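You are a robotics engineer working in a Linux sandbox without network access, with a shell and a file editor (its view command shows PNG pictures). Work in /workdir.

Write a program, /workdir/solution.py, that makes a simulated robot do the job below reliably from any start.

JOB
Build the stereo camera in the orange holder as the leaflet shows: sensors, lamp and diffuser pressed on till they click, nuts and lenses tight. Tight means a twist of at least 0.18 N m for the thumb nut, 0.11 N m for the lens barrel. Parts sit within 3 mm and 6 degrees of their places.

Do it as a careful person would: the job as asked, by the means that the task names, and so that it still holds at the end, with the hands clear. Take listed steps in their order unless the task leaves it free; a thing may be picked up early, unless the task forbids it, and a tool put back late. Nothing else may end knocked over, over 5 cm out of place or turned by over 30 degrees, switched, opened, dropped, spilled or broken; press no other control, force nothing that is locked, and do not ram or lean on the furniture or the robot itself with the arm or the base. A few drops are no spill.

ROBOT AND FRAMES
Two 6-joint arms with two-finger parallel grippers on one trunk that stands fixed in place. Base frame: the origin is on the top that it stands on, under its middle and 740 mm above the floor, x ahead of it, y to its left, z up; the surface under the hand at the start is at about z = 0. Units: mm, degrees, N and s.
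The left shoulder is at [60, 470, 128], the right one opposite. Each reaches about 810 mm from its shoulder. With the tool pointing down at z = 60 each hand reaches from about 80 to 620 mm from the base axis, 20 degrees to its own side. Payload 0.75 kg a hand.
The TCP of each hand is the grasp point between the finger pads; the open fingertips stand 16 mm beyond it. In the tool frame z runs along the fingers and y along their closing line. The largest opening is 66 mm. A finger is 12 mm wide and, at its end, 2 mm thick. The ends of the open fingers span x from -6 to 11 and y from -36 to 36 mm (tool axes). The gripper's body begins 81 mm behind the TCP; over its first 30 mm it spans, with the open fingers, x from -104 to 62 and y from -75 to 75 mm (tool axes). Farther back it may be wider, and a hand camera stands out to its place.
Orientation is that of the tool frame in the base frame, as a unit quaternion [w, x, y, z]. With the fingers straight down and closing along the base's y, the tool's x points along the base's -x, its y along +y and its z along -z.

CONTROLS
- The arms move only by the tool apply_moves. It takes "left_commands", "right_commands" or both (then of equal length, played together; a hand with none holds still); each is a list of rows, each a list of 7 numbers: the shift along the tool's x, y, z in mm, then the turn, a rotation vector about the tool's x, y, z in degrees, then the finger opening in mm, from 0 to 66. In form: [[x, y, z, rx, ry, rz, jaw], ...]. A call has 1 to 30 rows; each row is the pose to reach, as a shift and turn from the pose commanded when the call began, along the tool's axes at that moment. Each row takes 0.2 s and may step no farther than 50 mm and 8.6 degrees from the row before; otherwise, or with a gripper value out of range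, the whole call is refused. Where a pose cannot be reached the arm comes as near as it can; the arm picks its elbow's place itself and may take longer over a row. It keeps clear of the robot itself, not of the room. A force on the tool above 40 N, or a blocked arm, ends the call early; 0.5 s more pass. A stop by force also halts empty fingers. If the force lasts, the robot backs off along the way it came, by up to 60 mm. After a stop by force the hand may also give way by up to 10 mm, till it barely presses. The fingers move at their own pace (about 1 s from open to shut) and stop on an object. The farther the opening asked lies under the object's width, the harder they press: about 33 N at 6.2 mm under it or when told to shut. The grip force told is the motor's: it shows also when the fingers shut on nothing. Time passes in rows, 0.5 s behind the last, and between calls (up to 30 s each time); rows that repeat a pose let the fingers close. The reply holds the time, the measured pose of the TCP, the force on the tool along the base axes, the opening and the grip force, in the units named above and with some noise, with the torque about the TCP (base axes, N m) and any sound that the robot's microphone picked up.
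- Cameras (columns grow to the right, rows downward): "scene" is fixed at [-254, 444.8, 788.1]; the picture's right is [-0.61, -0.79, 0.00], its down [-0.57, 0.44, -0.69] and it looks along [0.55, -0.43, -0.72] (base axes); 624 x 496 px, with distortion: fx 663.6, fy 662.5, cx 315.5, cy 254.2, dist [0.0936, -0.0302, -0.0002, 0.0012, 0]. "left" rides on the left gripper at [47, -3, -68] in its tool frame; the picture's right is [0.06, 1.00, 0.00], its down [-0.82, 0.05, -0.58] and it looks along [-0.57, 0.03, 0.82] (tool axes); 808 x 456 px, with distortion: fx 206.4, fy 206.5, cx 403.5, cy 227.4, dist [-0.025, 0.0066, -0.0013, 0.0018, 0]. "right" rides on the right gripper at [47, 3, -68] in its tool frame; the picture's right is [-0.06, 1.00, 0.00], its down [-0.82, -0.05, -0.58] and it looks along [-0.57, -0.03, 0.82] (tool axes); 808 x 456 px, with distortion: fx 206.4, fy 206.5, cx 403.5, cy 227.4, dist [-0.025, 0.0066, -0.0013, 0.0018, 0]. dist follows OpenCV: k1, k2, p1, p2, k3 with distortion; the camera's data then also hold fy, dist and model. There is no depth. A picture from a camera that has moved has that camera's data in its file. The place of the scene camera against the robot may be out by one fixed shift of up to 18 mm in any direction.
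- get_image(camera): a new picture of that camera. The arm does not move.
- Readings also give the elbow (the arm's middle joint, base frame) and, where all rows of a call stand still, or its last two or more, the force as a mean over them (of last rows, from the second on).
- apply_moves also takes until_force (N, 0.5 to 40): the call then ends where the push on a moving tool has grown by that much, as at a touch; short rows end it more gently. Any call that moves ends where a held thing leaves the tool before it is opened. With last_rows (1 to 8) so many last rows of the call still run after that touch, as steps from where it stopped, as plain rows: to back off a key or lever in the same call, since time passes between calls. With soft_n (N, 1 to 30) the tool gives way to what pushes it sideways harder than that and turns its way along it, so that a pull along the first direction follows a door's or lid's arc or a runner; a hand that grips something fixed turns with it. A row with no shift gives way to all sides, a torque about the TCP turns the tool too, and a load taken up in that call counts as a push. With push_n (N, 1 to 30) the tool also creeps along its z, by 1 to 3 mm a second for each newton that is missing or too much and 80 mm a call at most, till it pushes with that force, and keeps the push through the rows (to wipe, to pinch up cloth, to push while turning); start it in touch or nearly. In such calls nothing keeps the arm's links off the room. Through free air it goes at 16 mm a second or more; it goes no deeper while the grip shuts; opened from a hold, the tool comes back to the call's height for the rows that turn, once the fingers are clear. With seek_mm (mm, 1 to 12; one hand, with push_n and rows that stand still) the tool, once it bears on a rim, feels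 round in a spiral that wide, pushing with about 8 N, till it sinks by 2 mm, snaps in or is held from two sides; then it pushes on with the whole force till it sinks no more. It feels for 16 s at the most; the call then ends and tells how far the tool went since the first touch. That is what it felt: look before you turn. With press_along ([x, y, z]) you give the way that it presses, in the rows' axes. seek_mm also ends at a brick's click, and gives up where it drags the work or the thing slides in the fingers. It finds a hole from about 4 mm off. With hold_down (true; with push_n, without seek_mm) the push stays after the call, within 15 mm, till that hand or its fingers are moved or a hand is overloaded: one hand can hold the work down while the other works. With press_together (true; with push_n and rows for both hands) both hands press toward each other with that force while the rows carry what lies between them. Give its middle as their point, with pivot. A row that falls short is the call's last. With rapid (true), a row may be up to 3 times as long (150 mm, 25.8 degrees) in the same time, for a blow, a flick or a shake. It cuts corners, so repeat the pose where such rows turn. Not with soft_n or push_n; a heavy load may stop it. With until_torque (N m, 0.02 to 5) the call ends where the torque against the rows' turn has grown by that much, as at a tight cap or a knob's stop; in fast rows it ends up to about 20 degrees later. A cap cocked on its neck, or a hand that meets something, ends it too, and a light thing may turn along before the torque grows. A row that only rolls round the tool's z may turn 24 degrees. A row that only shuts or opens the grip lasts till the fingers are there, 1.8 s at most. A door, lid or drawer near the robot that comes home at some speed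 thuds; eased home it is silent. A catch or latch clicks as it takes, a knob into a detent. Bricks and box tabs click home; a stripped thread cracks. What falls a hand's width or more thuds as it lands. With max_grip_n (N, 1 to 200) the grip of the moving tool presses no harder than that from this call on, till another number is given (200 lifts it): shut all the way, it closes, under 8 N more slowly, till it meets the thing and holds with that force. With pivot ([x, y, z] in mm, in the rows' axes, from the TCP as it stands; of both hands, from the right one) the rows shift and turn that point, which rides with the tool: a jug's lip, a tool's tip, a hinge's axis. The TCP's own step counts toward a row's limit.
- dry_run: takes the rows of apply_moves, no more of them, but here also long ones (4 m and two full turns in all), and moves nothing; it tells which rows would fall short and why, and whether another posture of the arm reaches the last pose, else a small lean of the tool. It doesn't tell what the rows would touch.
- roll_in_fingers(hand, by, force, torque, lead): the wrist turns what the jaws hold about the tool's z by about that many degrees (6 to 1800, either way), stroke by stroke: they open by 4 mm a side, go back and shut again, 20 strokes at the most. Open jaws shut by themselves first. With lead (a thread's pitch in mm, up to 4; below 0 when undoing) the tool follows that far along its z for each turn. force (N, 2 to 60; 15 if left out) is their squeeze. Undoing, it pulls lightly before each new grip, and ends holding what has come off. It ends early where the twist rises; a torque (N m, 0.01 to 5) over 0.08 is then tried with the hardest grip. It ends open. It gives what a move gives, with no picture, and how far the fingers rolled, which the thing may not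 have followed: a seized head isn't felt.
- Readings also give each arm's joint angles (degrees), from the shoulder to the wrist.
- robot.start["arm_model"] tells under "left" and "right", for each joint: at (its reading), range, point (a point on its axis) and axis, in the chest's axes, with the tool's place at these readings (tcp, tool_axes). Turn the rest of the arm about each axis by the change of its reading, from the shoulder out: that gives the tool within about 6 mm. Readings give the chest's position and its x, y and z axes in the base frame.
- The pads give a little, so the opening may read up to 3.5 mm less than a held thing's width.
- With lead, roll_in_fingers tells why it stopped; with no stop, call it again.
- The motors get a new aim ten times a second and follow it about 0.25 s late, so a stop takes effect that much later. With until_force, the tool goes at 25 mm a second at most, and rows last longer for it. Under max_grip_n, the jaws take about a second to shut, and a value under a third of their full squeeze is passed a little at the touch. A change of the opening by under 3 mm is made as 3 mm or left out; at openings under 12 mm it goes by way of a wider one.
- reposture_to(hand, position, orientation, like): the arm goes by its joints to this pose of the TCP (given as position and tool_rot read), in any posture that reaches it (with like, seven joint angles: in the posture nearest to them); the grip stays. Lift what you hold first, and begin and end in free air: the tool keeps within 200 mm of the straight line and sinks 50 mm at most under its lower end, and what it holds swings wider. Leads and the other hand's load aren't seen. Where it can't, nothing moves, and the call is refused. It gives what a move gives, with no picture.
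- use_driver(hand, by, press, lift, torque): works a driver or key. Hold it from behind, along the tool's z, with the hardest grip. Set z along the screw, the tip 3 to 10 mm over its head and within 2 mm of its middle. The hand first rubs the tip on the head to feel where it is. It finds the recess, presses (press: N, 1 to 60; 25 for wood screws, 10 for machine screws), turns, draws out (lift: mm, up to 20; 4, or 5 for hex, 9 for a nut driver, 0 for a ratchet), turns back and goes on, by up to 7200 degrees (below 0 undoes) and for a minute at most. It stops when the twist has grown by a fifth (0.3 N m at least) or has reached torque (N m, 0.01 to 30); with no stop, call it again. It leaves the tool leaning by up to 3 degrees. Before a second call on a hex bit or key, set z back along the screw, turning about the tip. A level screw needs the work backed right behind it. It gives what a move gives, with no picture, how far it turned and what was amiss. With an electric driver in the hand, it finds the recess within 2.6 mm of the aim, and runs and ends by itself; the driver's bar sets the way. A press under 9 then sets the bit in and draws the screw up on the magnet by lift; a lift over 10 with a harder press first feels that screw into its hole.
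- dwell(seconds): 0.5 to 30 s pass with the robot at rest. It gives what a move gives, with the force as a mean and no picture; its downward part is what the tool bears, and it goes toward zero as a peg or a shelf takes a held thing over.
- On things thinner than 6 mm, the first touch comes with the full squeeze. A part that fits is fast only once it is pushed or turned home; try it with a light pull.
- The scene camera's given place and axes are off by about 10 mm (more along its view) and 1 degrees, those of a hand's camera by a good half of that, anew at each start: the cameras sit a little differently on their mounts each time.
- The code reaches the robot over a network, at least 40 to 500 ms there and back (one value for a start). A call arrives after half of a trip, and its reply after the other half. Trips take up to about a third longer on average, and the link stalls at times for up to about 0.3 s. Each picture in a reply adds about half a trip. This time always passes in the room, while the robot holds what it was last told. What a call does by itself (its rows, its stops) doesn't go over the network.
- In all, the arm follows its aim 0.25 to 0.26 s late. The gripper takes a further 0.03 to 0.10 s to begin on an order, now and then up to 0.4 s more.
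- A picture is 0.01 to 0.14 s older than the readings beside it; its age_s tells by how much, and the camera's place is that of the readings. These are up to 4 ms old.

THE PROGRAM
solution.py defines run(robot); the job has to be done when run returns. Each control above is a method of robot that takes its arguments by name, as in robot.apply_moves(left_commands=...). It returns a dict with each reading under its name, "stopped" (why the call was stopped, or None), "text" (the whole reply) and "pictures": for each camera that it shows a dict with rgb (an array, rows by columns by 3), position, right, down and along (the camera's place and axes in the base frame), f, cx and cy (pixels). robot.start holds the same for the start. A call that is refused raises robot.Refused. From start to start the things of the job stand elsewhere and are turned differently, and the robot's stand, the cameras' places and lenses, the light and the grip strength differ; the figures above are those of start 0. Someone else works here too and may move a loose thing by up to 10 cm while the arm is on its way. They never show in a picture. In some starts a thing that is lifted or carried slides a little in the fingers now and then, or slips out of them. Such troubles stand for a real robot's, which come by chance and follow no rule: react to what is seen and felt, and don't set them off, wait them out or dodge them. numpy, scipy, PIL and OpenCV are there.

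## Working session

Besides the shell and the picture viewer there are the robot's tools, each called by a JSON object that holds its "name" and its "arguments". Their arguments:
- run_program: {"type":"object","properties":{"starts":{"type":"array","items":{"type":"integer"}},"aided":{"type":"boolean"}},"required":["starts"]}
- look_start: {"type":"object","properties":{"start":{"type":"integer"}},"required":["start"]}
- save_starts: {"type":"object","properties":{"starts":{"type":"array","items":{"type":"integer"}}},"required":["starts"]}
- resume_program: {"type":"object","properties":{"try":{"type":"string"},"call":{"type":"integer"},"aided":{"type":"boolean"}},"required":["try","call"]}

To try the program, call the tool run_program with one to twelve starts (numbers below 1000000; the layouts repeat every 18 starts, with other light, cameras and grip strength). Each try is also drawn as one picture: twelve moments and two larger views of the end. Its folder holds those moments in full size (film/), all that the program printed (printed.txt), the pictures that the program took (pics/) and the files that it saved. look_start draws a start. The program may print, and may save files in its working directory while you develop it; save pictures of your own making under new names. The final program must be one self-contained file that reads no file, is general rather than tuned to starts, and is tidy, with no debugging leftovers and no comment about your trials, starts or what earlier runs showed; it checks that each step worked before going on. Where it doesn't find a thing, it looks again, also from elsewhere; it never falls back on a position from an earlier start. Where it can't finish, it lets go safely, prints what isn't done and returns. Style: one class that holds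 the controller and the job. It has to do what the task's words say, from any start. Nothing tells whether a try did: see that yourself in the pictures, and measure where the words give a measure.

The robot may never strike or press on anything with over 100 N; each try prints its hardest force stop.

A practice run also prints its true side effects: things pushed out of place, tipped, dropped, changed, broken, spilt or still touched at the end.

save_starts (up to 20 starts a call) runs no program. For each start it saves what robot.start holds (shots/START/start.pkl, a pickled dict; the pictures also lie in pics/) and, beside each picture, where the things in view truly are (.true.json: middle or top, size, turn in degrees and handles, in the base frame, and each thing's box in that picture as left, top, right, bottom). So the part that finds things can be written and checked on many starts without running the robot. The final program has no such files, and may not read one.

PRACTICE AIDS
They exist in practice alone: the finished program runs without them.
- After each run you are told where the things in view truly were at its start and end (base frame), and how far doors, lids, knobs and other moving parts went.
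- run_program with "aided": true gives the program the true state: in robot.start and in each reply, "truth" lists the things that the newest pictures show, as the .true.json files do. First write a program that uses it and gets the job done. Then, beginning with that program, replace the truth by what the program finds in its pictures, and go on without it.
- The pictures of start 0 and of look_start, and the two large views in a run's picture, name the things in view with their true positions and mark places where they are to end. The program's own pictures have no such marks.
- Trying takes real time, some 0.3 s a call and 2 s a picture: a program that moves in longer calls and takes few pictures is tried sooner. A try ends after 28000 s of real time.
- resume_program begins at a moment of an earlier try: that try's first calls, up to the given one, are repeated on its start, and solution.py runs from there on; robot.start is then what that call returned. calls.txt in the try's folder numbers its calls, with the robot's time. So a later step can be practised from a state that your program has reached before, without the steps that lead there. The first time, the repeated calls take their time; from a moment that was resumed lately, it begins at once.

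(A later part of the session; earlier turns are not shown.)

```bash
cd /workdir; cat src/d_estimate.py src/e_motion.py
```

```text
# ----------------------------------------------------------------------------------------- the job

# Standard deviations: of an arm's joint zeros and foot, of what these leave unexplained at the tool,
# of the camera's mount, and of a part that stands or is held. The left arm's foot fixes the frame.
ARM_DOUBT = dict(left=[0.01, 2, 2, 2, 2, 2, 0.01, 0.01, 4], right=[2.5, 2, 2, 2, 2, 2, 12, 12, 4])
SWAY_DOUBT = np.array([0.25, 0.25, 0.25, 0.12, 0.12, 0.08])
MOUNT_DOUBT = [0.2, 0.2, 0.3, 0.15, 0.15, 0.1]
STANDING_DOUBT = [40, 40, 0.01, 0.01, 0.01, 25]
HELD_DOUBT = np.array([1.5, 0.5, 1.0, 0.7, 0.7, 1.5])
SLID_DOUBT = np.array([1.5, 0.5, 3, 1, 4, 1.5])
RELEASED_DOUBT = np.array([1.5, 1.5, 1.5, 1, 1, 2])
SEATED_DOUBT = np.array([0.5, 0.5, 0.15, 0.1, 0.1, 0.4])
THREAD_DOUBT = np.array([0.25, 0.25, 0.8, 0.5, 0.5, 0.01])
PLAY = dict(housing=[0.6, 0.6, 0, 0, 0, 0.3], board=[0.4, 0.4, 0, 0, 0, 0.2], cover=[0.3, 0.3, 0, 0, 0, 0.15])

STIFFNESS = np.array([2.6, 2.6, 2.6, 1, 1, 1]) * 1000
WIGGLE = 1.5
CLEAR_HEIGHT = 115.0
LEAST_SUPPORT = 0.55

# Places (x, y toward the arm's own side, z, yaw toward that side) from which a hand looks over the table.
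OVERVIEW = [(440, 300, 230, 0), (250, 230, 250, 0), (50, 240, 250, 0)]
SECOND_LOOKS = [(470, 440, 210, 20), (270, 450, 210, 0), (300, 90, 210, -30), (170, 120, 210, -70), (20, 290, 210, -80),
                (400, 220, 220, -60), (330, 330, 210, 80)]
PARKING = (230, 400, 190, 0)

# How a part is held: the fingertips' height over its underside, its width there, and the tool's yaws to it.
Grip = namedtuple("Grip", "tips width yaws")
ALL_ROUND = range(0, 360, 15)
LEANS = (0, 8, -8, 15, -15, 22, -22, 30, -30)
GRIPS = dict(housing=Grip(3.2, 54, (0, 180)), board=Grip(4.5, 24, (90, 270)), sensor=Grip(3.5, 21.5, (0, 90, 180, 270)),
             cover=Grip(6, 54, (0, 180)), nut=Grip(3.2, 24.5, ALL_ROUND), lens=Grip(13, 27, ALL_ROUND),
             lamp=Grip(4, 17.5, ALL_ROUND), diffuser=Grip(3.2, 18, ALL_ROUND))

# The leaflet's steps: what goes on what, where, from what height over its seat it is guided, at what
# height its catch or thread begins, and the twist in N m that makes it tight.
Step = namedtuple("Step", "kind onto places height entry fixing catch twist", defaults=(0, 0))
STEPS = [Step(HOUSING, HOLDER, (0,), 8, 9, "lay"),
         Step(BOARD, HOUSING, (0,), 16, 31, "lay"),
         Step(SENSOR, BOARD, (OPTIC_X, -OPTIC_X), 1.6, 4, "click", 1.2),
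         Step(COVER, HOUSING, (0,), 14.3, 32.7, "lay"),
         Step(NUT, COVER, (STUD_X, -STUD_X), 23.2, 9.5, "screw", 4.6, 0.18),
         Step(LENS, COVER, (OPTIC_X, -OPTIC_X), 23.2, 5, "screw", 2.5, 0.11),
         Step(LAMP, COVER, (0,), 23.2, 5.6, "click", 2.4),
         Step(DIFFUSER, LAMP, (0,), 16, 5, "click", 1.5)]
PITCH = 0.8
STROKE = 85.0
ATTEMPTS = 10

SEARCH = [(0, 0), (0, 0), (0.9, 0), (-0.9, 0), (0, 0.9), (0, -0.9), (1.6, 0), (-1.6, 0)]

Fit = namedtuple("Fit", "state doubt support")
Job = namedtuple("Job", "arm part carrier seat step")


class CameraBuilder:
    """Controls both arms and does the job.

    Arms, cameras and parts are nodes of one tree: each has a carrier (None for the table), a base
    pose on it, and a slot in one vector of small corrections that the hand cameras' pictures refine.
    """

    def __init__(self, robot):
        self.robot = robot
        self.state, self.doubt = np.zeros(0), np.zeros((0, 0))
        self.arms = [self.make_arm(hand) for hand in HANDS]
        self.holder = self.make_node(HOLDER)
        self.parts = [self.make_node(kind) for kind in
                      (HOUSING, BOARD, SENSOR, SENSOR, COVER, NUT, NUT, LENS, LENS, LAMP, DIFFUSER)]
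        self.leaflet = self.make_node(LEAFLET)
        self.decoys, self.clicks = [], 0
        self.note(robot.start)

    # ------------------------------------------------------------------------- where things are

    def make_node(self, kind=None, carrier=None, base=None, doubt=STANDING_DOUBT):
        slot = np.arange(len(doubt)) + len(self.state)
        self.state = np.r_[self.state, np.zeros(len(doubt))]
        self.doubt = block_diag(self.doubt, np.diag(np.square(doubt)))
        return SimpleNamespace(kind=kind, carrier=carrier, base=base, slot=slot, chain=None, score=0.0)

    def make_arm(self, hand):
        start = self.robot.start
        arm = self.make_node(doubt=ARM_DOUBT[hand])
        arm.hand, arm.gains = hand, colour_gains(start["pictures"][hand])
        arm.chain = make_chain(start["arm_model"][hand], np.array(start["chest position"]))
        arm.joints = read_joints(arm.chain, start, hand)
        arm.aim = arm.looked_from = forward(arm.chain, arm.joints)[0]
        arm.bias, arm.adrift, arm.oriented = np.zeros(6), True, False
        arm.jaw = arm.width = min(start[hand + "_width"], 66.0)
        given = inv(arm.aim) @ camera_pose(start["pictures"][hand])
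        mount = fit_mount([(make_view(start["pictures"][hand], arm.gains, given, arm.width), arm.width)], given)
        arm.tool = self.make_node(None, arm, np.eye(4), SWAY_DOUBT)
        arm.camera = self.make_node(None, arm.tool, mount, MOUNT_DOUBT)
        return arm

    def attach(self, node, carrier, base, doubt):
        """Forgets where a node was and takes it to be at the base pose on its carrier."""
        node.carrier, node.base = carrier, base
        self.state[node.slot] = 0
        self.doubt[node.slot] = self.doubt[:, node.slot] = 0
        self.doubt[node.slot, node.slot] = np.square(doubt)

    def stir(self):
        """Allows for a touch having shifted the built parts within their play."""
        for part in self.parts:
            if self.is_built(part):
                self.doubt[part.slot, part.slot] += np.square(PLAY.get(part.kind.name, 0))

    def locate(self, node, state):
        """A node's pose in the base frame, and how it shifts and turns with each correction."""
        if node is None:
            return np.eye(4), np.zeros((6, len(state)))
        error = state[node.slot]
        outer, rates = self.locate(node.carrier, state)
        if node.chain:
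            pose, rates[:, node.slot[:6]] = forward(node.chain, node.joints + error[:6])
            rates[:3, node.slot[6:]] = np.eye(3)
            return upright(*error[6:]) @ pose, rates
        pose = outer @ node.base @ as_pose(error)
        rates[:3] += np.cross(rates[3:].T, pose[:3, 3] - outer[:3, 3]).T * RAD
        rates[:3, node.slot[:3]] = rates[3:, node.slot[3:]] = (outer @ node.base)[:3, :3]
        return pose, rates

    def pose(self, node):
        return self.locate(node, self.state)[0]

    def picture(self, arm):
        """A new view from the arm's camera."""
        picture = self.robot.get_image(camera=arm.hand)["pictures"][arm.hand]
        return self.view_of(arm, picture)

    def view_of(self, arm, picture):
        """The view in a picture just taken. The sway known from the last one fades with the way since."""
        here = forward(arm.chain, arm.joints)[0]
        kept = 0.9 * np.exp(-norm(pose_gap(here, arm.looked_from) / [200, 200, 200, 60, 60, 60]))
        slot, arm.looked_from = arm.tool.slot, here
        self.state[slot] *= kept
        self.doubt[slot] *= kept
        self.doubt[:, slot] *= kept
        self.doubt[slot, slot] += (1 - kept ** 2) * SWAY_DOUBT ** 2
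        return make_view(picture, arm.gains, arm.camera.base, arm.width)

    def measure(self, arm, view, nodes, state, reach):
        """Finds the edges of the nodes' solids in a view, near where the state puts them."""
        camera, camera_rates = self.locate(arm.camera, state)
        located = [self.locate(node, state) for node in nodes]
        pieces = [(k, piece, inv(camera) @ located[k][0]) for k, node in enumerate(nodes) for piece in node.kind.solids]
        drawn = [(k, piece, *outline(piece, pose)) for k, piece, pose in pieces
                 if piece.colour and (piece.colour != ANY or reach <= 3)]
        points, normals = (np.vstack([entry[column] for entry in drawn]) for column in (2, 3))
        group = np.repeat(np.arange(len(drawn)), [len(entry[2]) for entry in drawn])
        shown = (points[:, 2] > 15) & (np.abs(points[:, 0]) < 2.1 * points[:, 2]) & in_sight(view, project(view, points))
        shown &= points @ camera[2, :3] < -0.4 * norm(points, axis=1)
        for _, piece, pose in pieces:
            shown[shown] = ~hidden_by(piece, pose, points[shown])
        points, normals, group = points[shown], normals[shown], group[shown]
        if len(points) == 0:
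            return None
        owner = np.array([entry[0] for entry in drawn])[group]
        spots, slopes = mapped(camera, points), edge_slopes(view, points, normals) @ camera[:3, :3].T
        rates = -edge_rates(spots - camera[:3, 3], slopes) @ camera_rates
        for k, (pose, own_rates) in enumerate(located):
            rates[owner == k] += edge_rates(spots[owner == k] - pose[:3, 3], slopes[owner == k]) @ own_rates
        reach = np.clip(1.5 + 4 * np.sqrt((rates @ self.doubt * rates).sum(1)), 2, reach)
        colours = np.array([entry[1].colour for entry in drawn], np.float32)[group]
        scale = view.focal[0] / points[:, 2]
        sizes = np.array([entry[1].reach for entry in drawn])[group] * scale
        distance, strength = find_edges(view, points, normals, colours, np.clip(0.8 * sizes, 2, reach))
        return SimpleNamespace(points=points, owner=owner, group=group, rates=rates, reach=reach,
                               distance=distance, sharp=strength > 5, blur=0.3 + 0.12 * scale)

    def fit(self, arm, view, nodes, state):
        """Refines all corrections from a view, starting at the given state; nothing is kept yet.

        Each solid counts as a few measurements only, and may look a little larger or smaller than it is.
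        The support of a node is the share of its visible outline that lies on an edge.
        """
        count, firmness = len(state), inv(self.doubt)
        for reach in (26, 18, 12, 8, 5, 3, 2, 2):
            edges = self.measure(arm, view, nodes, state, reach)
            if edges is None:
                return Fit(self.state, self.doubt, np.zeros(len(nodes)))
            _, group, sizes = np.unique(edges.group, return_inverse=True, return_counts=True)
            rates = np.hstack([edges.rates, np.eye(len(sizes))[group]])
            prior = block_diag(firmness, np.eye(len(sizes)) / 0.3 ** 2)
            pull = np.r_[firmness @ (self.state - state), np.zeros(len(sizes))]
            share, step = edges.sharp * np.minimum(0.6, 10 / sizes)[group], np.zeros(len(prior))
            for _ in range(4):
                weight = share * trust(edges.distance - rates @ step, np.maximum(edges.blur, (edges.reach - 1) / 2.5))
                matrix = prior + rates.T @ (rates * weight[:, None])
                step = np.linalg.solve(matrix, pull + rates.T @ (weight * edges.distance))
            state = state + step[:count]
        on_edge = edges.sharp & (np.abs(edges.distance - edges.rates @ step[:count]) < 2.6 * edges.blur)
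        support = np.bincount(edges.owner, on_edge, len(nodes)) / np.maximum(np.bincount(edges.owner, None, len(nodes)), 12)
        doubt = inv(matrix)[:count, :count]
        return Fit(state, (doubt + doubt.T) / 2, support)

    # ---------------------------------------------------------------------------- moving an arm

    def note(self, reply):
        self.reply = reply
        self.clicks += "snap" in str(reply.get("heard"))
        for arm in self.arms:
            arm.joints = read_joints(arm.chain, reply, arm.hand)
            arm.width = reply[arm.hand + "_width"]

    def call(self, control, **arguments):
        self.note(getattr(self.robot, control)(**arguments))
        return self.reply

    def joints_for(self, arm, pose):
        """Joint readings at which the tool truly has the pose, or None if it is out of reach."""
        error = self.state[arm.slot]
        joints = reach(arm.chain, upright(*-error[6:]) @ pose @ inv(as_pose(self.state[arm.tool.slot])))
        return None if joints is None else joints - error[:6]

    def pose_at(self, arm, joints):
        error = self.state[arm.slot]
        return upright(*error[6:]) @ forward(arm.chain, joints + error[:6])[0] @ as_pose(self.state[arm.tool.slot])

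    def send(self, arm, aims, **options):
        """Plays commanded tool poses, one a row. Tells whether all of them were played.

        A stop puts the command about where the arm stands.
        """
        for first in range(0, len(aims), 30):
            batch = aims[first:first + 30]
            rows = [[*map(float, as_six(inv(arm.aim) @ aim)), float(arm.jaw)] for aim in batch]
            reply = self.call("apply_moves", **{arm.hand + "_commands": rows}, **options)
            arm.aim = batch[-1]
            if reply["stopped"] or any("out of reach" in key for key in reply):
                arm.aim, arm.adrift = forward(arm.chain, arm.joints)[0], True
                return False
        return True

    def aim_for(self, arm, joints):
        return forward(arm.chain, joints - droop(arm.chain, joints) + arm.bias)[0]

    def regain_aim(self, arm):
        """Commands the pose that the arm stands in outright, so that the command is known again."""
        arm.bias = np.zeros(6)
        aim = self.aim_for(arm, arm.joints)
        x, y, z, w = map(float, Rotation.from_matrix(aim[:3, :3]).as_quat())
        like = np.zeros(7)
        like[arm.chain.used] = arm.joints
        try:
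            self.call("reposture_to", hand=arm.hand, position=aim[:3, 3].tolist(), orientation=[w, x, y, z],
                      like=like.tolist())
        except self.robot.Refused:
            return
        arm.aim, arm.adrift = aim, False

    def follow(self, arm, path, **options):
        """Moves through joint angles, one set a row, leading each moving joint by its friction."""
        path = np.array(path)
        ways = np.diff(path, axis=0, prepend=[arm.joints])
        moving = np.abs(ways).sum(0) > 0.08
        led = [joints + stickiness(arm.chain, joints) * np.sign(way) * moving for joints, way in zip(path, ways)]
        aims = [self.aim_for(arm, joints) for joints in [*led, led[-1], led[-1], path[-1]]]
        return self.send(arm, in_rows(arm.aim, aims), **options)

    def glide(self, arm, pose, pace=12.0, **options):
        """Moves the tool along a straight line, by about the pace in each row."""
        start = self.pose(arm.tool)
        count = int(norm(pose_gap(pose, start) / [1, 1, 1, 0.4, 0.4, 0.4]) / pace) + 2
        path = [self.joints_for(arm, between(start, pose, k / count)) for k in range(1, count + 1)]
        path = list(itertools.takewhile(lambda joints: joints is not None, path))
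        return bool(path) and self.follow(arm, path, **options) and len(path) == count

    def nudge(self, arm, pose, across=0.6, up=1.0, yaw=0.6, tries=4):
        """Brings the tool to a pose close by, within the given tolerances. Tells whether it got there."""
        for attempt in range(tries + 1):
            gap, goal = pose_gap(pose, self.pose(arm.tool)), self.joints_for(arm, pose)
            if norm(gap[:2]) < across and abs(gap[2]) < up and abs(gap[5]) < yaw:
                return True
            if goal is None or attempt == tries or not self.follow(arm, [(arm.joints + goal) / 2, goal]):
                return False
            arm.bias += np.clip(0.5 * (goal - arm.joints), -0.3, 0.3)
        return False

    def bearing_down(self, arm, joints, force):
        """The command under which the arm, held at the joint angles, pushes straight down with the force."""
        return self.aim_for(arm, joints - forward(arm.chain, joints)[1][2] / RAD * force / STIFFNESS)

    def obstacles(self, ignored=()):
        """Face planes, in the base frame, of all that the hand has to keep clear of."""
        planes = [piece.planes for piece in FIXTURES]
        for node in [self.leaflet, self.holder, *self.parts]:
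            if node.base is not None and not self.hand_of(node) and not any(node is other for other in ignored):
                into = inv(self.pose(node))
                planes += [piece.planes @ into for piece in node.kind.solids if piece.reach > 9]
        return planes

    def hand_of(self, part):
        return next((arm for arm in self.arms if part.carrier is arm.tool), None)

    def held_by(self, arm):
        return next((part for part in self.parts if part.carrier is arm.tool), None)

    def hull_of(self, arm):
        """Points on the hand and on the underside of what it holds, in the tool's frame."""
        part, points = self.held_by(arm), hand_points(arm.jaw if arm.jaw > 0 else arm.width)
        if part is None:
            return points
        length, width, _ = part.kind.size
        underside = [[x, side * width / 2, 0] for x in np.linspace(-length / 2, length / 2, 7) for side in ENDS]
        return np.vstack([points, mapped(inv(self.pose(arm.tool)) @ self.pose(part), np.array(underside))])

    def within_reach(self, arm, pose, radius=600.0):
        """The pose, drawn toward the shoulder to the given radius and as far as it takes to reach it."""
        pose, foot = pose.copy(), arm.chain.points[0, :2]
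        way = pose[:2, 3] - foot
        for distance in np.arange(min(radius, norm(way)), 0, -10):
            pose[:2, 3] = foot + way * distance / norm(way)
            if self.joints_for(arm, pose) is not None:
                return pose
        return None

    def above(self, arm, pose, height):
        """The pose raised toward the height, as far as the arm reaches."""
        poses = (raised(pose, rise) for rise in np.arange(height - pose[2, 3], 0, -8))
        return next((higher for higher in poses if self.joints_for(arm, higher) is not None), pose)

    def routes(self, arm, goal):
        """Ways to the goal as joint angles at their corners: up, across and down, ever more roundabout."""
        start = self.pose(arm.tool)
        low = max(CLEAR_HEIGHT, min(start[2, 3], goal[2, 3]))
        if norm(pose_gap(goal, start)[[0, 1, 5]]) < 30:
            yield [self.joints_for(arm, goal)]
        for height, radius in ((low, 600), (low, 420), (low + 50, 320), (low + 100, 240)):
            ends = [self.above(arm, pose, height) for pose in (start, goal)]
            inner = [self.within_reach(arm, raised(pose, max(height - pose[2, 3], 0)), radius) for pose in ends]
            corners = [self.joints_for(arm, pose) for pose in (ends[0], *inner, ends[1], goal) if pose is not None]
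            yield [joints for joints in corners if joints is not None]

    def travel(self, arm, goal):
        """Takes the hand to a pose by the first way that keeps clear of everything."""
        if self.joints_for(arm, goal) is None:
            return False
        if arm.adrift:
            self.regain_aim(arm)
        obstacles, hull, best = self.obstacles(), self.hull_of(arm), (-np.inf, None)
        wanted = min(20, *(clearance(obstacles, mapped(pose, hull)) - 2 for pose in (self.pose(arm.tool), goal)))
        for corners in self.routes(arm, goal):
            path = joint_path(arm.chain, [arm.joints, *corners])
            room = clearance(obstacles, np.vstack([mapped(self.pose_at(arm, joints), hull) for joints in path]))
            if room > best[0]:
                best = room, path
            if room >= wanted:
                break
        return self.follow(arm, best[1])

    def set_jaw(self, arm, opening):
        arm.jaw = opening
        self.send(arm, [arm.aim])
```

```bash
cd /workdir; cat src/f_find.py src/g_pick.py src/h_place.py
```

```text
    # ---------------------------------------------------------------------------- finding things

    def look(self, arm, wanted=(), view=None, state=None, least=LEAST_SUPPORT):
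        """Fits the assembly, what the hand holds and the wanted parts to a view; gives each one's support.

        The fit is kept only if all wanted parts are where it puts them.
        """
        view = view or self.picture(arm)
        nodes = [node for node in [self.holder, *self.parts] if node.base is not None and (
            self.is_built(node) or node.carrier is arm.tool or any(node is other for other in wanted))]
        fit = self.fit(arm, view, nodes, self.state if state is None else state)
        for node, support in zip(nodes, fit.support):
            node.support = support
        if any(node.support < least for node in wanted):
            return False
        self.state, self.doubt = fit.state, fit.doubt
        return True

    def is_built(self, node):
        return node is self.holder or node.carrier is not None and self.is_built(node.carrier)

    def sight_holder(self, arm, view):
        """Looks for the holder in a view and, if it is there, learns the arm's errors from it."""
        found = sightings(chart_of(view, self.pose(arm.camera)), HOLDER)
        if not found or found[0].score < 0.8 or found[0].seen < 0.7:
            return
        first, state = self.holder.base is None, self.state.copy()
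        if first:
            self.attach(self.holder, None, found[0].pose, STANDING_DOUBT)
        x, y, *_, yaw = as_six(inv(self.holder.base) @ found[0].pose)
        state[self.holder.slot] = x, y, 0, 0, 0, wrapped(yaw, 180)
        if self.look(arm, [self.holder], view, state, least=0.8):
            arm.oriented = True
        elif first:
            self.holder.base = None

    def is_plausible(self, chart, kind, pose):
        """Whether a loose part could stand at the pose and be seen there."""
        spot = pose[None, :3, 3] + [0, 0, 5]
        fixed = [piece.planes for piece in FIXTURES] + [HOLDER.solids[0].planes @ inv(self.pose(self.holder))]
        behind = self.leaflet.base is not None and hidden_by(
            LEAFLET.solids[0], upright(*-chart.eye) @ self.leaflet.base, spot - chart.eye)[0]
        known = any(name == kind.name and norm(place - spot) < 20 for name, place in self.decoys)
        return clearance(fixed, spot) > 4 and not behind and not known

    def take_stock(self, chart):
        """Updates from a chart where the loose parts stand."""
        loose = [part for part in self.parts if part.carrier is None]
        for part in loose:
            if part.base is not None and is_bare(chart, part.kind, self.pose(part)):
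                part.base, part.score = None, 0.0
        kinds = {part.kind.name: part.kind for part in loose}.values()
        found = [(sighting, kind) for kind in kinds for sighting in sightings(chart, kind)
                 if self.is_plausible(chart, kind, sighting.pose)]
        updated = []
        for sighting, kind in sorted(found, key=lambda entry: -entry[0].score):
            near = [part for part in loose if part.base is not None and norm(
                (self.pose(part) - sighting.pose)[:2, 3]) < (max(40, kind.size[0] / 2) if part.kind is kind else 22)]
            same = [part for part in near if part.kind is kind]
            rivals = [part for part in near if part.kind is not kind]
            part = min(same or [part for part in loose if part.kind is kind], key=lambda part: part.score)
            needed = max([part.score - 0.12 * bool(same), *(rival.score for rival in rivals)])
            if sighting.score > needed and not any(part is other for other in updated):
                for rival in rivals:
                    rival.base, rival.score = None, 0.0
                self.attach(part, None, sighting.pose, STANDING_DOUBT)
                part.score, part.seen_in = sighting.score, chart
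                updated.append(part)

    def side_pose(self, arm, x, y, z, yaw):
        side = np.sign(arm.chain.points[0, 1])
        return self.within_reach(arm, pointing_down(x, y * side, z, yaw * side))

    def survey(self):
        """Finds the holder, the leaflet and the parts, and learns both arms' errors on the way."""
        shots = []
        for stop in [None, *OVERVIEW, *SECOND_LOOKS]:
            if len(shots) > 2 * len(OVERVIEW) and all(arm.oriented for arm in self.arms):
                break
            for arm in self.arms:
                if stop:
                    self.travel(arm, self.side_pose(arm, *stop))
                view = self.picture(arm) if stop else self.view_of(arm, self.robot.start["pictures"][arm.hand])
                self.sight_holder(arm, view)
                shots.append((arm, view, arm.joints))
        if self.holder.base is None:
            return False
        charts = [chart_of(view, self.pose_at(arm, joints) @ arm.camera.base) for arm, view, joints in shots]
        leaflet = find_leaflet(charts)
        if leaflet.score > 0.2:
            self.attach(self.leaflet, None, leaflet.pose, STANDING_DOUBT)
        for chart in charts:
            self.take_stock(chart)
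        return True

    def make_room(self, arm):
        """Takes the other hand out of the way."""
        for other in self.arms:
            parking = self.side_pose(other, *PARKING)
            if other is not arm and norm((self.pose(other.tool) - parking)[:3, 3]) > 60:
                self.travel(other, parking)

    def viewpoint(self, arm, pose, height):
        """A clear pose from which the camera looks down on a place, near the hand's present yaw."""
        obstacles, hull, present = self.obstacles(), self.hull_of(arm), yaw_of(self.pose(arm.tool))
        offsets, changes = ((-15, 0), (-60, 0), (-15, 60), (-15, -60), (-110, 0)), (0, 30, -30, 60, -60, 90, -90, 135, -135, 180)
        for rise, offset, change in itertools.product((0, 40, 90), offsets, changes):
            goal = self.within_reach(arm, upright(*pose[:2, 3], height + rise, present + change) @ pointing_down(*offset))
            if goal is not None and clearance(obstacles, mapped(goal, hull)) > 25 and abs(self.joints_for(arm, goal)[5]) < 140:
                return goal
        return None

    def inspect(self, arm, part):
        """Looks at a loose part from above and measures its pose. Tells whether it was there."""
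        for height in (170, 210) if part.kind.size[0] > 50 else (CLEAR_HEIGHT, 170):
            expected = self.pose(part)
            goal = self.viewpoint(arm, expected, height)
            if goal is None or not self.travel(arm, goal):
                continue
            view = self.picture(arm)
            chart = chart_of(view, self.pose(arm.camera))
            part.score = 0.0
            self.take_stock(chart)
            if part.base is None:
                return False
            for twist in (0, 30, 60) if part.kind is SENSOR else (0,):
                self.attach(part, None, self.pose(part) @ upright(yaw=twist), STANDING_DOUBT)
                if part.score > 0 and self.look(arm, [part], view):
                    return True
        self.decoys.append((part.kind.name, self.pose(part)[:3, 3]))
        part.base, part.score = None, 0.0
        return False

    # --------------------------------------------------------------------------- taking a part

    def choose_grasp(self, arm, kind, pose, ignored=(), least_room=1.0, leans=(0,)):
        """The best tool pose for holding a part that has the pose, or None if the arm has none."""
        grip, present = GRIPS[kind.name], arm.joints[5]
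        obstacles, hull, options = self.obstacles(ignored), hand_points(min(grip.width + 14, 66)), []
        for yaw, lean in itertools.product(grip.yaws, leans):
            grasp = pose @ pointing_down(0, 0, grip.tips + 0.1 * abs(lean), yaw) @ as_pose([0, 0, 0, 0, lean, 0]) @ upright(z=-TIP)
            room = clearance(obstacles, mapped(grasp, hull))
            joints = self.joints_for(arm, raised(grasp, kind.size[2] + 15)) if room > least_room else None
            if joints is not None and self.joints_for(arm, grasp) is not None:
                effort = 0.03 * abs(joints[5] - present) + 0.02 * abs(joints[5]) + 0.3 * abs(lean) + 0.3 * max(35 - joints[2], 0)
                options.append((min(room, 20) - effort, grasp))
        return max(options, key=lambda option: option[0])[1] if options else None

    def pick(self, arm, part, leans=(0,)):
        """Takes a part that was just measured off the table. Tells whether the hand holds it."""
        grip = GRIPS[part.kind.name]
        grasp = self.choose_grasp(arm, part.kind, self.pose(part), [part], leans=leans)
        if grasp is None:
            return False
        on_part, rise = inv(self.pose(part)) @ grasp, part.kind.size[2] + 12 if part.kind is not BOARD else 25
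        arm.jaw = min(grip.width + 14, 66)
        if not self.travel(arm, raised(grasp, rise)):
            return False
        if not self.look(arm, [part]):
            return False
        grasp = self.pose(part) @ on_part
        self.nudge(arm, raised(grasp, rise), across=1.5, up=5, yaw=2, tries=2)
        self.glide(arm, raised(grasp, 0.5), pace=6)
        if self.nudge(arm, grasp, across=1.0, up=1.3, yaw=1.5, tries=3) or self.nudge(arm, grasp, across=1.8, up=2.3, yaw=3):
            self.set_jaw(arm, 0)
        if not -4.5 < arm.width - grip.width < 2.5:
            self.let_go(arm, grip.width + 14)
            return False
        hold = self.hold_of(arm, part)
        pitch = turn_vector(hold[:3, :3] @ on_part[:3, :3])[1]
        self.attach_to_hand(arm, part, as_pose([hold[0, 3], 0, hold[2, 3], 0, pitch, 0]) @ frame(inv(on_part)[:3, :3]))
        self.glide(arm, self.above(arm, self.pose(arm.tool), 60), pace=8)
        return True

    def attach_to_hand(self, arm, part, hold, doubt=HELD_DOUBT):
        """Takes a part to lie so in the fingers, which pin it down along their closing line."""
        self.attach(part, arm.tool, hold, doubt)
        along = block_diag(hold[:3, :3], hold[:3, :3])
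        spread = doubt * [1, 1, 1, 1, 1, 1 if part.kind.period else 0.01]
        self.doubt[np.ix_(part.slot, part.slot)] = along.T @ np.diag(spread ** 2) @ along

    def hold_of(self, arm, part):
        return inv(self.pose(arm.tool)) @ self.pose(part)

    def holds(self, arm):
        """Whether the fingers are still shut on the part that they took."""
        return arm.width > GRIPS[self.held_by(arm).kind.name].width - 8

    def check_hold(self, arm, part):
        """Measures how a part lies in the fingers, anew if it has slid. Tells whether it is still held."""
        if not self.holds(arm):
            return False
        view = self.picture(arm)
        if self.look(arm, [part], view, least=0.7):
            return True
        hold, tries = self.hold_of(arm, part), []
        before = part.base, self.state.copy(), self.doubt.copy()
        for slide, pitch in itertools.product((0, 5, -4), (0, 6, -6)):
            guess = as_pose([0, 0, slide + TIP, 0, pitch, 0]) @ upright(z=-TIP) @ hold
            self.attach_to_hand(arm, part, guess, SLID_DOUBT)
            tries.append((self.fit(arm, view, [part], self.state).support[0] - 0.002 * len(tries), guess))
        self.attach_to_hand(arm, part, max(tries, key=lambda entry: entry[0])[1], SLID_DOUBT)
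        if self.look(arm, [part], view):
            return True
        part.base, self.state, self.doubt = before
        return False

    def let_go(self, arm, opening):
        """Opens the fingers and draws them straight up."""
        self.set_jaw(arm, min(opening, 66))
        here = self.pose(arm.tool)
        self.glide(arm, self.above(arm, here, max(here[2, 3] + 35, 90)), pace=8)

    # -------------------------------------------------------------------------- setting a part on

    def seat_for(self, arm, part, carrier, spot):
        """How the held part is best turned on a spot of its carrier; None if the arm can't set it there."""
        grasp = self.choose_grasp(arm, part.kind, self.pose(carrier) @ spot, [part])
        if grasp is None:
            return None
        yaw = yaw_of(inv(self.pose(carrier) @ spot) @ grasp @ self.hold_of(arm, part))
        return spot @ upright(yaw=yaw - wrapped(yaw, part.kind.period or 1))

    def goal_for(self, job, rise):
        """The tool's pose at which the held part is right over its seat."""
        return raised(self.pose(job.carrier) @ job.seat, rise) @ inv(self.hold_of(job.arm, job.part))

    def misfit(self, job):
        """The part's pose as seen from its seat."""
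        return inv(self.pose(job.carrier) @ job.seat) @ self.pose(job.part)

    def height_over(self, job):
        """How far the higher end of the part is over its seat."""
        pose = self.misfit(job)
        return pose[2, 3] + abs(pose[2, 0]) * min(job.part.kind.size[0] / 2, STUD_X)

    def bear_down(self, arm, force):
        """Pushes straight down with the force, then eases off. Gives the force that was read."""
        joints = arm.joints
        sinking = np.linalg.solve(forward(arm.chain, joints)[1], [0, 0, -1, 0, 0, 0])
        lead = stickiness(arm.chain, joints) * np.sign(sinking) * [0, 1, 1, 0, 1, 0]
        shares = [*np.arange(3, force, 4), force, force, force]
        whole = self.send(arm, in_rows(arm.aim, [self.bearing_down(arm, joints + lead, share) for share in shares]))
        felt = self.reply[arm.hand + "_wrist_force"][2] if whole else np.inf
        self.send(arm, in_rows(arm.aim, [self.bearing_down(arm, arm.joints, 1)]))
        self.stir()
        return felt

    def wiggle_down(self, arm, pose, twisting):
        """Lowers the tool to a pose and circles it there from the wrist, so that what has caught slips in."""
        start, goal = arm.joints, self.joints_for(arm, pose)
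        if goal is None:
            return
        lead = stickiness(arm.chain, goal) * np.sign(goal - start) * [0, 1, 1, 0, 1, 0]
        path = [start + (goal - start) * k / 7 + lead for k in range(1, 8)]
        for k, size in enumerate([*np.linspace(0.6, WIGGLE, 16), 0.8 * WIGGLE, 0.6 * WIGGLE, 0.4 * WIGGLE, 0.2 * WIGGLE, 0]):
            circling = np.array([0, 0, 0, np.cos(1.15 * k), np.sin(1.15 * k), twisting * 0.7 * np.sin(1.7 * k)])
            path.append(goal + lead * [0, 1, 1, 0, 0, 0] + size * circling)
        self.send(arm, in_rows(arm.aim, [self.aim_for(arm, joints) for joints in path]))
        self.stir()

    def lower(self, job):
        """Brings the held part over its seat and down into its guides, trying round about if it catches on them."""
        arm, part, entry, clicks = job.arm, job.part, job.step.entry, self.clicks
        is_long = part.kind.size[0] > 50
        for offset in SEARCH:
            aimed = job._replace(seat=job.seat @ upright(*offset))
            self.glide(arm, self.goal_for(aimed, entry + 5), pace=5)
            if not self.check_hold(arm, part):
                return False
            self.nudge(arm, self.goal_for(aimed, entry + 4.5), across=0.55, up=2.5, yaw=0.35 if is_long else 1.5, tries=3)
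            self.wiggle_down(arm, self.goal_for(aimed, max(entry - 10, -2)), is_long)
            held = self.check_hold(arm, part)
            if self.clicks > clicks or held and self.height_over(job) < max(entry - 4, (entry + job.step.catch) / 2):
                return True
        return False

    def free_spots(self, part, arms):
        """Clear places on the table at which each of the arms can hold the part, the nearest first."""
        length, width, _ = part.kind.size
        body = np.array([[x, y, 4] for x in np.linspace(-length / 2, length / 2, 13) for y in (-width / 2, 0, width / 2)])
        obstacles, spots = self.obstacles([part]), []
        for x, y, yaw in itertools.product(range(60, 440, 15), range(-300, 301, 15), range(0, 180, 30) if length > width else [0]):
            spot = upright(x, y, 0, yaw)
            stretch = max(radius_of(arm.chain, spot) for arm in arms)
            room = clearance(obstacles, mapped(spot, body)) if 300 < stretch < 575 and norm([x, y]) > 165 else 0
            if room > 6:
                spots.append((stretch - 2 * min(room, 30), spot))
        for _, spot in sorted(spots, key=lambda entry: entry[0]):
            if all(self.choose_grasp(arm, part.kind, spot, [part], 2.5) is not None for arm in arms):
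                yield spot

    def put_down(self, arm):
        """Stands what the hand holds on a clear place of the table, for both arms to reach if there is one."""
        part = self.held_by(arm)
        for spot in itertools.chain(self.free_spots(part, self.arms), self.free_spots(part, [arm])):
            job = Job(arm, part, None, self.seat_for(arm, part, None, spot), None)
            if self.travel(arm, self.goal_for(job, 35)) or not self.holds(arm):
                break
        else:
            return
        self.check_hold(arm, part)
        if self.holds(arm):
            self.glide(arm, self.goal_for(job, -1.5), pace=4)
            self.bear_down(arm, 4)
        self.leave_behind(arm)

    def leave_behind(self, arm):
        """Lets go of a part, or of where it was, and takes it to stand on the table below."""
        part = self.held_by(arm)
        place = self.pose(part)
        self.attach(part, None, upright(*place[:2, 3], 0, yaw_of(place)), STANDING_DOUBT)
        self.let_go(arm, GRIPS[part.kind.name].width + 14)
```

```bash
cd /workdir; cat src/i_fix.py src/j_job.py; cat dev/wrap.py dev/full.py dev/brief.sh; cat dev/show.py dev/lib.py; ls dev runs
```

```text
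    # ----------------------------------------------------------------------------- fixing a part

    def lay(self, job):
        """Takes a part that is in its guides down to its seat. Tells whether it got there."""
        for _ in range(3):
            self.glide(job.arm, self.goal_for(job, -1), pace=3)
            self.bear_down(job.arm, 4)
            if not self.check_hold(job.arm, job.part):
                return False
            if self.height_over(job) < 2.5:
                return True
            self.wiggle_down(job.arm, self.goal_for(job, -2), True)
        return False

    def press(self, job, clicks):
        """Presses a part that is on its plug, ever harder, till it clicks. Tells whether it did."""
        for force in (5, 9, 12, 15, 18):
            if self.clicks > clicks or self.bear_down(job.arm, force) > 33:
                break
        return self.clicks > clicks

    def roll(self, arm, angle, **options):
        """Rolls the wrist clockwise by the angle. Tells whether it went all the way."""
        count = int(abs(angle) / 22) + 1
        return self.send(arm, [arm.aim @ upright(yaw=angle * k / count) for k in range(1, count + 1)], **options)

    def room_to_roll(self, arm):
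        """How far the wrist is from the end of a clockwise stroke."""
        return STROKE + arm.joints[5] * arm.chain.axes[5, 2]

    def twist_on(self, arm):
        return self.reply[arm.hand + "_ft_torque"][2]

    def grip_anew(self, job, room):
        """Opens, rolls back till there is the room to roll, and grips a part on its thread in line with it."""
        arm, part, grip = job.arm, job.part, GRIPS[job.part.kind.name]
        self.set_jaw(arm, grip.width + 9)
        if arm.adrift:
            self.regain_aim(arm)
        self.roll(arm, max(self.room_to_roll(arm) - room, -170))
        self.stir()
        self.doubt[part.slot[2], part.slot[2]] += 0.3 ** 2
        self.look(arm)
        axis = self.pose(job.carrier) @ job.seat
        rise = np.clip(self.misfit(job)[2, 3], 0, job.step.entry)
        grasp = axis @ pointing_down(0, 0, rise + grip.tips + TIP, yaw_of(inv(axis) @ self.pose(arm.tool)))
        self.nudge(arm, grasp, across=0.9, up=1.4, yaw=5, tries=3)
        self.set_jaw(arm, 0)
        return abs(arm.width - grip.width) < 3.5

    def run_down(self, job):
        """One stroke, with a light push. Gives the angle turned and whether the part still turned freely."""
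        arm, room = job.arm, self.room_to_roll(job.arm)
        self.send(arm, in_rows(arm.aim, [self.bearing_down(arm, arm.joints, 4)]))
        free = self.roll(arm, min(room, 170), until_torque=0.1)
        angle = room - self.room_to_roll(arm)
        job.part.base = raised(job.part.base, -min(PITCH * angle / 360, max(self.misfit(job)[2, 3], 0)))
        return angle, free

    def tighten(self, job, idle):
        """Gives a short twist from a new grip; gives the torque that the part withstood."""
        arm = job.arm
        if not self.grip_anew(job, STROKE):
            return 0.0
        self.send(arm, in_rows(arm.aim, [self.bearing_down(arm, arm.joints, 4)]))
        readings = []
        for _ in range(3):
            self.roll(arm, 6)
            readings.append(self.twist_on(arm) - idle)
        return np.median(readings)

    def screw(self, job):
        """Turns a part that sits on its thread down, stroke by stroke. Tells whether it ends tight."""
        arm, step = job.arm, job.step
        self.attach(job.part, job.carrier, raised(job.seat, step.catch), THREAD_DOUBT)
        idle, twists, turned = [], [], 0.0
        while turned < 2 * 360 * step.catch / PITCH + 720 and len(twists) < 6:
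            angle, free = self.run_down(job)
            turned += max(angle, 30)
            if free:
                idle.append(self.twist_on(arm))
            else:
                twists.append(self.tighten(job, np.median(idle or [0.05])))
                if twists[-1] > 1.25 * step.twist or len(twists) > 2 and np.mean(twists[-2:]) > step.twist:
                    return True
            if not self.grip_anew(job, 2 * STROKE):
                return False
        return False

    # ------------------------------------------------------------------------------- the whole job

    def search(self, kind):
        """Looks over the table from more and more places till a part of the kind turns up."""
        for stop, arm in itertools.product([*OVERVIEW, *SECOND_LOOKS], self.arms):
            if self.loose(kind):
                return
            self.make_room(arm)
            if self.travel(arm, self.side_pose(arm, *stop)):
                view = self.picture(arm)
                self.take_stock(chart_of(view, self.pose(arm.camera)))
        self.decoys.clear()

    def loose(self, kind):
        return [part for part in self.parts if part.kind is kind and part.carrier is None and part.base is not None]

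    def can_take(self, arm, part, leans=(0,)):
        return self.choose_grasp(arm, part.kind, self.pose(part), [part], leans=leans) is not None

    def fetch(self, arm, part, leans=(0,)):
        self.make_room(arm)
        arm.jaw = 66
        return self.inspect(arm, part) and self.pick(arm, part, leans)

    def bring_near(self, part):
        """Moves a part to where both arms can take it straight from above."""
        arms = sorted(self.arms, key=lambda arm: radius_of(arm.chain, self.pose(part)))
        arm = next((arm for arm in arms if self.can_take(arm, part, LEANS)), arms[0])
        if self.fetch(arm, part, LEANS):
            self.put_down(arm)

    def release(self, job):
        """Lets go of a part on its seat and looks whether it stays there."""
        arm, part = job.arm, job.part
        self.attach(part, job.carrier, job.seat @ self.misfit(job), RELEASED_DOUBT)
        self.let_go(arm, GRIPS[part.kind.name].width + 12)
        self.stir()
        self.look(arm)
        x, y, *_, yaw = as_six(self.misfit(job))
        self.attach(part, job.carrier, job.seat @ upright(*np.clip([x, y], -1, 1), 0, np.clip(yaw, -3, 3)), SEATED_DOUBT)
        return True

    def install(self, arm, part, step, carrier, spot):
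        """Takes the held part to its place and fixes it there. Tells whether it did."""
        if not self.check_hold(arm, part):
            return False
        job, clicks = Job(arm, part, carrier, self.seat_for(arm, part, carrier, spot), step), self.clicks
        if job.seat is None or not self.travel(arm, self.goal_for(job, step.entry + 25)):
            return False
        if not self.check_hold(arm, part) or not self.lower(job):
            return False
        if step.fixing == "lay":
            fixed = self.lay(job)
        else:
            fixed = self.press(job, clicks) if step.fixing == "click" else self.screw(job)
        return fixed and self.release(job)

    def carry_out(self, step, place):
        """Gets one part of a step into its place, trying anew after each mishap. Tells whether it did."""
        carrier = next(node for node in [self.holder, *self.parts] if node.kind is step.onto)
        spot = upright(place, 0, step.height)
        for _ in range(ATTEMPTS):
            self.search(step.kind)
            target = self.pose(carrier) @ spot
            arms = [arm for arm in self.arms if self.choose_grasp(arm, step.kind, target) is not None]
            options = list(itertools.product(arms, self.loose(step.kind)))
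            if not options:
                continue
            arm, part = min(options, key=lambda option: radius_of(option[0].chain, target) - 150 * self.can_take(*option))
            if not self.can_take(arm, part):
                self.bring_near(part)
            elif self.fetch(arm, part) and self.install(arm, part, step, carrier, spot):
                return True
            self.empty_hands()
        return False

    def empty_hands(self):
        for arm in self.arms:
            if self.held_by(arm) and self.holds(arm):
                self.glide(arm, self.above(arm, self.pose(arm.tool), CLEAR_HEIGHT), pace=6)
                self.put_down(arm)
            elif self.held_by(arm):
                self.leave_behind(arm)

    def build(self):
        """Does the leaflet's steps in their order, clears the hands away and says how it went."""
        left = [(step, place) for step in STEPS for place in step.places]
        if self.survey():
            while left and self.carry_out(*left[0]):
                left.pop(0)
        for arm in self.arms:
            self.travel(arm, self.side_pose(arm, *PARKING))
        print("Not done: " + ", ".join(step.kind.name for step, _ in left) if left else "The camera is built.")


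# ================= development wrapper =================
import pickle, time, os, glob, io, sys
np.set_printoptions(precision=2, suppress=True, linewidth=220)
KINDS = {k.name: k for k in list(globals().values()) if isinstance(k, Kind)}
class Pk(pickle.Pickler):
    def persistent_id(s, o):
        if isinstance(o, Kind): return ('kind', o.name)
        if isinstance(o, Chain): return ('chain', tuple(o))
        if isinstance(o, Chart): return ('none', 0)
        if isinstance(o, Step): return ('step', STEPS.index(o))
class Up(pickle.Unpickler):
    def persistent_load(s, p): return KINDS[p[1]] if p[0] == 'kind' else STEPS[p[1]] if p[0] == 'step' else Chain(*p[1]) if p[0] == 'chain' else None
class Spy:
    def __init__(s, robot, n=0): s.r = robot; s.n = n; s.start = robot.start; s.Refused = robot.Refused; s.truth = robot.start.get('truth'); s.f = open('log.txt', 'w'); s.t = 0
    def __getattr__(s, name):
        def f(**k):
            r = getattr(s.r, name)(**k); s.n += 1; s.truth = r.get('truth') or s.truth; s.t = r.get('time_s', s.t)
            if name == 'get_image': s.pic = r['pictures'][k['camera']]
            else:
                known = ('position', 'tool_rot', 'wrist_force', 'ft_torque', 'width', 'finger_force', 'joint angles', 'elbow', 'mean force', 'axes', 'time_s', 'stopped', 'text', 'pictures', 'truth', 'z of', 'so far', 'z of', 'travel')
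                ex = {a: b for a, b in r.items() if not a.endswith(known)}
                if [a for a in ex if 'allow' not in a] or r.get('stopped'): s.log('   *', name, (r.get('stopped') or '')[:110], {a: b for a, b in ex.items() if 'stopped' not in a and 'allow' not in a})
            return r
        return f
    def log(s, *a): print(f'{s.n} {s.t:.0f}s', *a, file=s.f, flush=True)
class Dev(CameraBuilder):
    def __init__(s, robot, mark=None):
        if mark:
            s.__dict__.update(Up(open('/workdir/runs/' + mark, 'rb')).load()); s.robot = Spy(robot, s.calls); s.note(robot.start)
        else: CameraBuilder.__init__(s, Spy(robot))
        s.log = s.robot.log; s.records = []
    def mark(s, name):
        s.calls = s.robot.n
        Pk(open(f'{s.robot.n}.pkl', 'wb')).dump({k: v for k, v in s.__dict__.items() if k not in ('robot', 'log', 'records', 'job')}); s.log('MARK', name)
    def fit(s, arm, view, nodes, state):
        F = CameraBuilder.fit(s, arm, view, nodes, state); cam = s.locate(arm.camera, F.state)[0]
        if len(nodes) == 1 and nodes[0].carrier is arm.tool: return F
        s.log('  fit', arm.hand[0], 'd', pose_gap(s.locate(arm.tool, F.state)[0], s.pose(arm.tool)).round(1), *[f'{n.kind.name[:4]}:{q:.2f}' for n, q in zip(nodes, F.support) if q > 0 or n.carrier is arm.tool])
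        e = s.measure(arm, view, nodes, F.state, 2)
        rec = dict(n=s.robot.n, hand=arm.hand, rgb=np.clip(view.rgb, 0, 255).astype(np.uint8), view=(view.focal, view.centre, view.distortion, np.packbits(view.covered)), joints=arm.joints, tool=s.locate(arm.tool, F.state)[0], cam=cam, sway=F.state[arm.tool.slot],
                   items=[(n.kind.name, inv(cam) @ s.locate(n, F.state)[0], q) for n, q in zip(nodes, F.support)], truth=s.robot.truth,
                   dots=None if e is None else (project(view, e.points), e.sharp & (np.abs(e.distance) < 1)))
        pickle.dump(rec, open(f'fit{s.robot.n:04d}.pkl', 'wb'))
        return F
    def trace(s, tag, job=None):
        job = job or s.job; s.log('  ', tag, as_six(s.misfit(job)).round(1), s.state_of(job.arm))
    def wiggle_down(s, *a): s.trace('hover'); CameraBuilder.wiggle_down(s, *a); s.trace('wiggled')
    def lower(s, job):
        s.job = job; s.mark('high ' + job.part.kind.name); r = CameraBuilder.lower(s, job); s.trace(f'lowered {r}'); s.truth(job.part.kind.name); return r
    def carry_out(s, step, place):
        s.task = [(t, p) for t in STEPS for p in t.places].index((step, place)); s.mark(f'task {s.task} {step.kind.name}'); return CameraBuilder.carry_out(s, step, place)
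    def release(s, job):
        s.trace('release'); r = CameraBuilder.release(s, job); s.truth(job.part.kind.name); return r
    def run_down(s, job):
        r = CameraBuilder.run_down(s, job); s.log('  stroke', round(r[0]), r[1], s.twist_on(job.arm), 'h', s.misfit(job)[2, 3].round(1), 'tool', (inv(s.pose(job.carrier) @ job.seat) @ s.pose(job.arm.tool))[:3, 3].round(1), s.state_of(job.arm)); return r
    def tighten(s, job, idle):
        r = CameraBuilder.tighten(s, job, idle); s.log('  tighten', round(r, 3), 'idle', round(idle, 3), s.state_of(job.arm)); s.truth(job.part.kind.name); return r
    def truth(s, name): s.robot.truth and s.log('   truth', *[f"{t['centre'][:2]}z{t['foot_top_z'][0]} {t['yaw']} t{t['tilt']}".replace('.0', '') for t in s.robot.truth if name in t['name']])
    def check_hold(s, arm, part):
        h = s.hold_of(arm, part); b = part.base; s.quiet = 0; r = CameraBuilder.check_hold(s, arm, part)
        if part.base is not b or not r: s.log('  SLID', r, pose_gap(s.hold_of(arm, part), h).round(1), 'w', arm.width)
        return r
    def state_of(s, arm):
        r = s.reply; h = arm.hand
        return f"F{np.array(r[h+'_wrist_force']).round()} w{arm.width} g{r[h+'_finger_force']}"
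def traced(name):
    def f(s, *a, **k):
        r = getattr(CameraBuilder, name)(s, *a, **k); arm = a[0] if a and hasattr(a[0], 'hand') else None; ex = []
        for x in a[1:] if arm else a:
            if isinstance(x, np.ndarray) and x.shape == (4, 4) and arm: ex += [x[:3, 3].round(), 'gap', pose_gap(x, s.pose(arm.tool)).round(1)]
            elif isinstance(x, (Job, Step)): pass
            elif hasattr(x, 'kind'): ex += [x.kind.name, None if x.base is None else as_six(inv(s.pose(x.carrier)) @ s.pose(x) if x.carrier is None or s.is_built(x) else inv(s.pose(x)) @ s.pose(x.carrier) @ np.diag([-1, 1, -1, 1])).round(1)]
            elif isinstance(x, Kind): ex += [x.name]
            elif isinstance(x, (int, float)): ex += [round(x, 1)]
        s.log(name, arm.hand[0] if arm else '', *ex, '->', r if isinstance(r, (bool, np.bool_, type(None), float, str, int)) else '.', s.state_of(arm) if arm and name not in ('travel', 'inspect') else ''); return r
    setattr(Dev, name, f)
for name in 'travel inspect pick survey install bring_near put_down leave_behind lay press screw bear_down'.split():
    if hasattr(CameraBuilder, name): traced(name)
def run(robot):
    import traceback
    c = Dev(robot)
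    try: c.build(); c.log('END')
    except Exception: c.log('CRASH', traceback.format_exc()[-1500:]); print('DEV CRASH')
#!/bin/bash
# brief.sh run : key events of each start
for d in /workdir/runs/$1*; do echo "== $(basename $d) $(tail -1 $d/printed.txt | cut -c1-100) $(tail -1 $d/log.txt | cut -c1-30)"; grep -E -A${A:-0} --no-group-separator -e "${2:--> False|SLID|\*|CRASH|tighten|bring_near|lowered False}" $d/log.txt | grep -v "snap\|stroke\|twist against" | cut -c1-${W:-170} | head -${N:-30}; done
import sys,pickle,glob,cv2,numpy as np
from util import mont
# show.py run x0,y0,w,h zoom cols n1 n2 ...
d=glob.glob(f'/workdir/runs/{sys.argv[1]}*')[0]; x,y,w,h=map(int,sys.argv[2].split(',')); z=float(sys.argv[3]); ims=[]; L=[]
for n in sys.argv[5:]:
    dd=d
    if ':' in n: dd=glob.glob(f'/workdir/runs/{n.split(":")[0]}*')[0]; n=n.split(':')[1]
    r=pickle.load(open(f'{dd}/fit{int(n.rstrip("r")):04d}.pkl','rb')); im=cv2.resize(r['rgb'][y:y+h,x:x+w],None,fx=z,fy=z,interpolation=cv2.INTER_CUBIC)
    if r['dots'] and not n.endswith('r'):
        for u,g in zip(*r['dots']): cv2.circle(im,tuple(np.round((u-[x,y])*z+(z-1)/2).astype(int)),1,(0,255,0) if g else (255,0,255),-1)
    ims.append(im); L.append(n)
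mont(ims,int(sys.argv[4]),'/workdir/v/a.png',labels=L)
import sys,glob,pickle,time,json
sys.path.insert(0,'/workdir/dev')
from util import mont,load
exec(compile(''.join(open(f).read() for f in sorted(glob.glob('/workdir/src/[a-z]_*.py'))),'src','exec'))
np.set_printoptions(precision=2,suppress=True,linewidth=200)
NAMES={'camera housing':HOUSING,'camera board':BOARD,'camera cover':COVER,'image sensor':SENSOR,'thumb nut':NUT,'lens barrel':LENS,'fill lamp':LAMP,'lamp diffuser':DIFFUSER,'camera leaflet':LEAFLET}
def rd(r,h):
    w,x,y,z=r[h+'_tool_rot']; return frame(Rotation.from_quat([x,y,z,w]).as_matrix(),r[h+'_position'])
def overlay(c,arm,view,nodes,state,z=2):
    e=c.measure(arm,view,nodes,state,2); im=cv2.resize(np.clip(view.rgb,0,255).astype(np.uint8),None,fx=z,fy=z,interpolation=cv2.INTER_CUBIC)
    if e is not None:
        for u,g in zip(project(view,e.points),e.sharp&(np.abs(e.distance)<1)): cv2.circle(im,tuple(np.round(u*z+(z-1)/2).astype(int)),1,(0,255,0) if g else (255,0,255),-1)
    return im
dev:
G.pkl
base0.py
bp.py
brief.sh
cat.sh
chk1.py
chk2.py
dyn1.py
dyn2.py
exp1.py
exp10.py
exp2.py
exp3.py
exp4.py
exp5.py
exp6.py
exp7.py
exp8.py
exp9.py
expbase.py
fing.pkl
fing.py
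fing2.py
full.py
geo.pkl
geo1.py
geo2.py
geo3.py
hyst.py
kin0.py
kin1.py
lib.py
mont.py
prof.py
shape0.py
shapefit.py
show.py
t_ba.py
t_det.py
t_det2.py
t_fit.py
t_fit2.py
t_hold.py
t_hous.py
t_hous2.py
t_hous3.py
t_hous4.py
t_reach.py
util.py
vis0.py
wrap.py

runs:
002_start1
003_start0
004_start0
005_start0
005_start2
006_start0
007_start19
007_start21
007_start23
007_start25
007_start27
007_start29
007_start32
007_start33
008_start0
008_start21
009_start1
010_start0
010_start1
011_start0
011_start1
012_start0
012_start1
013_start0
013_start1
014_start0
014_start1
014_start2
014_start3
015_start0
016_start0
017_start0
018_start0
019_start0
020_start0
021_start0
022_start0
023_start0
023_start1
023_start2
023_start3
024_start1
024_start2
```

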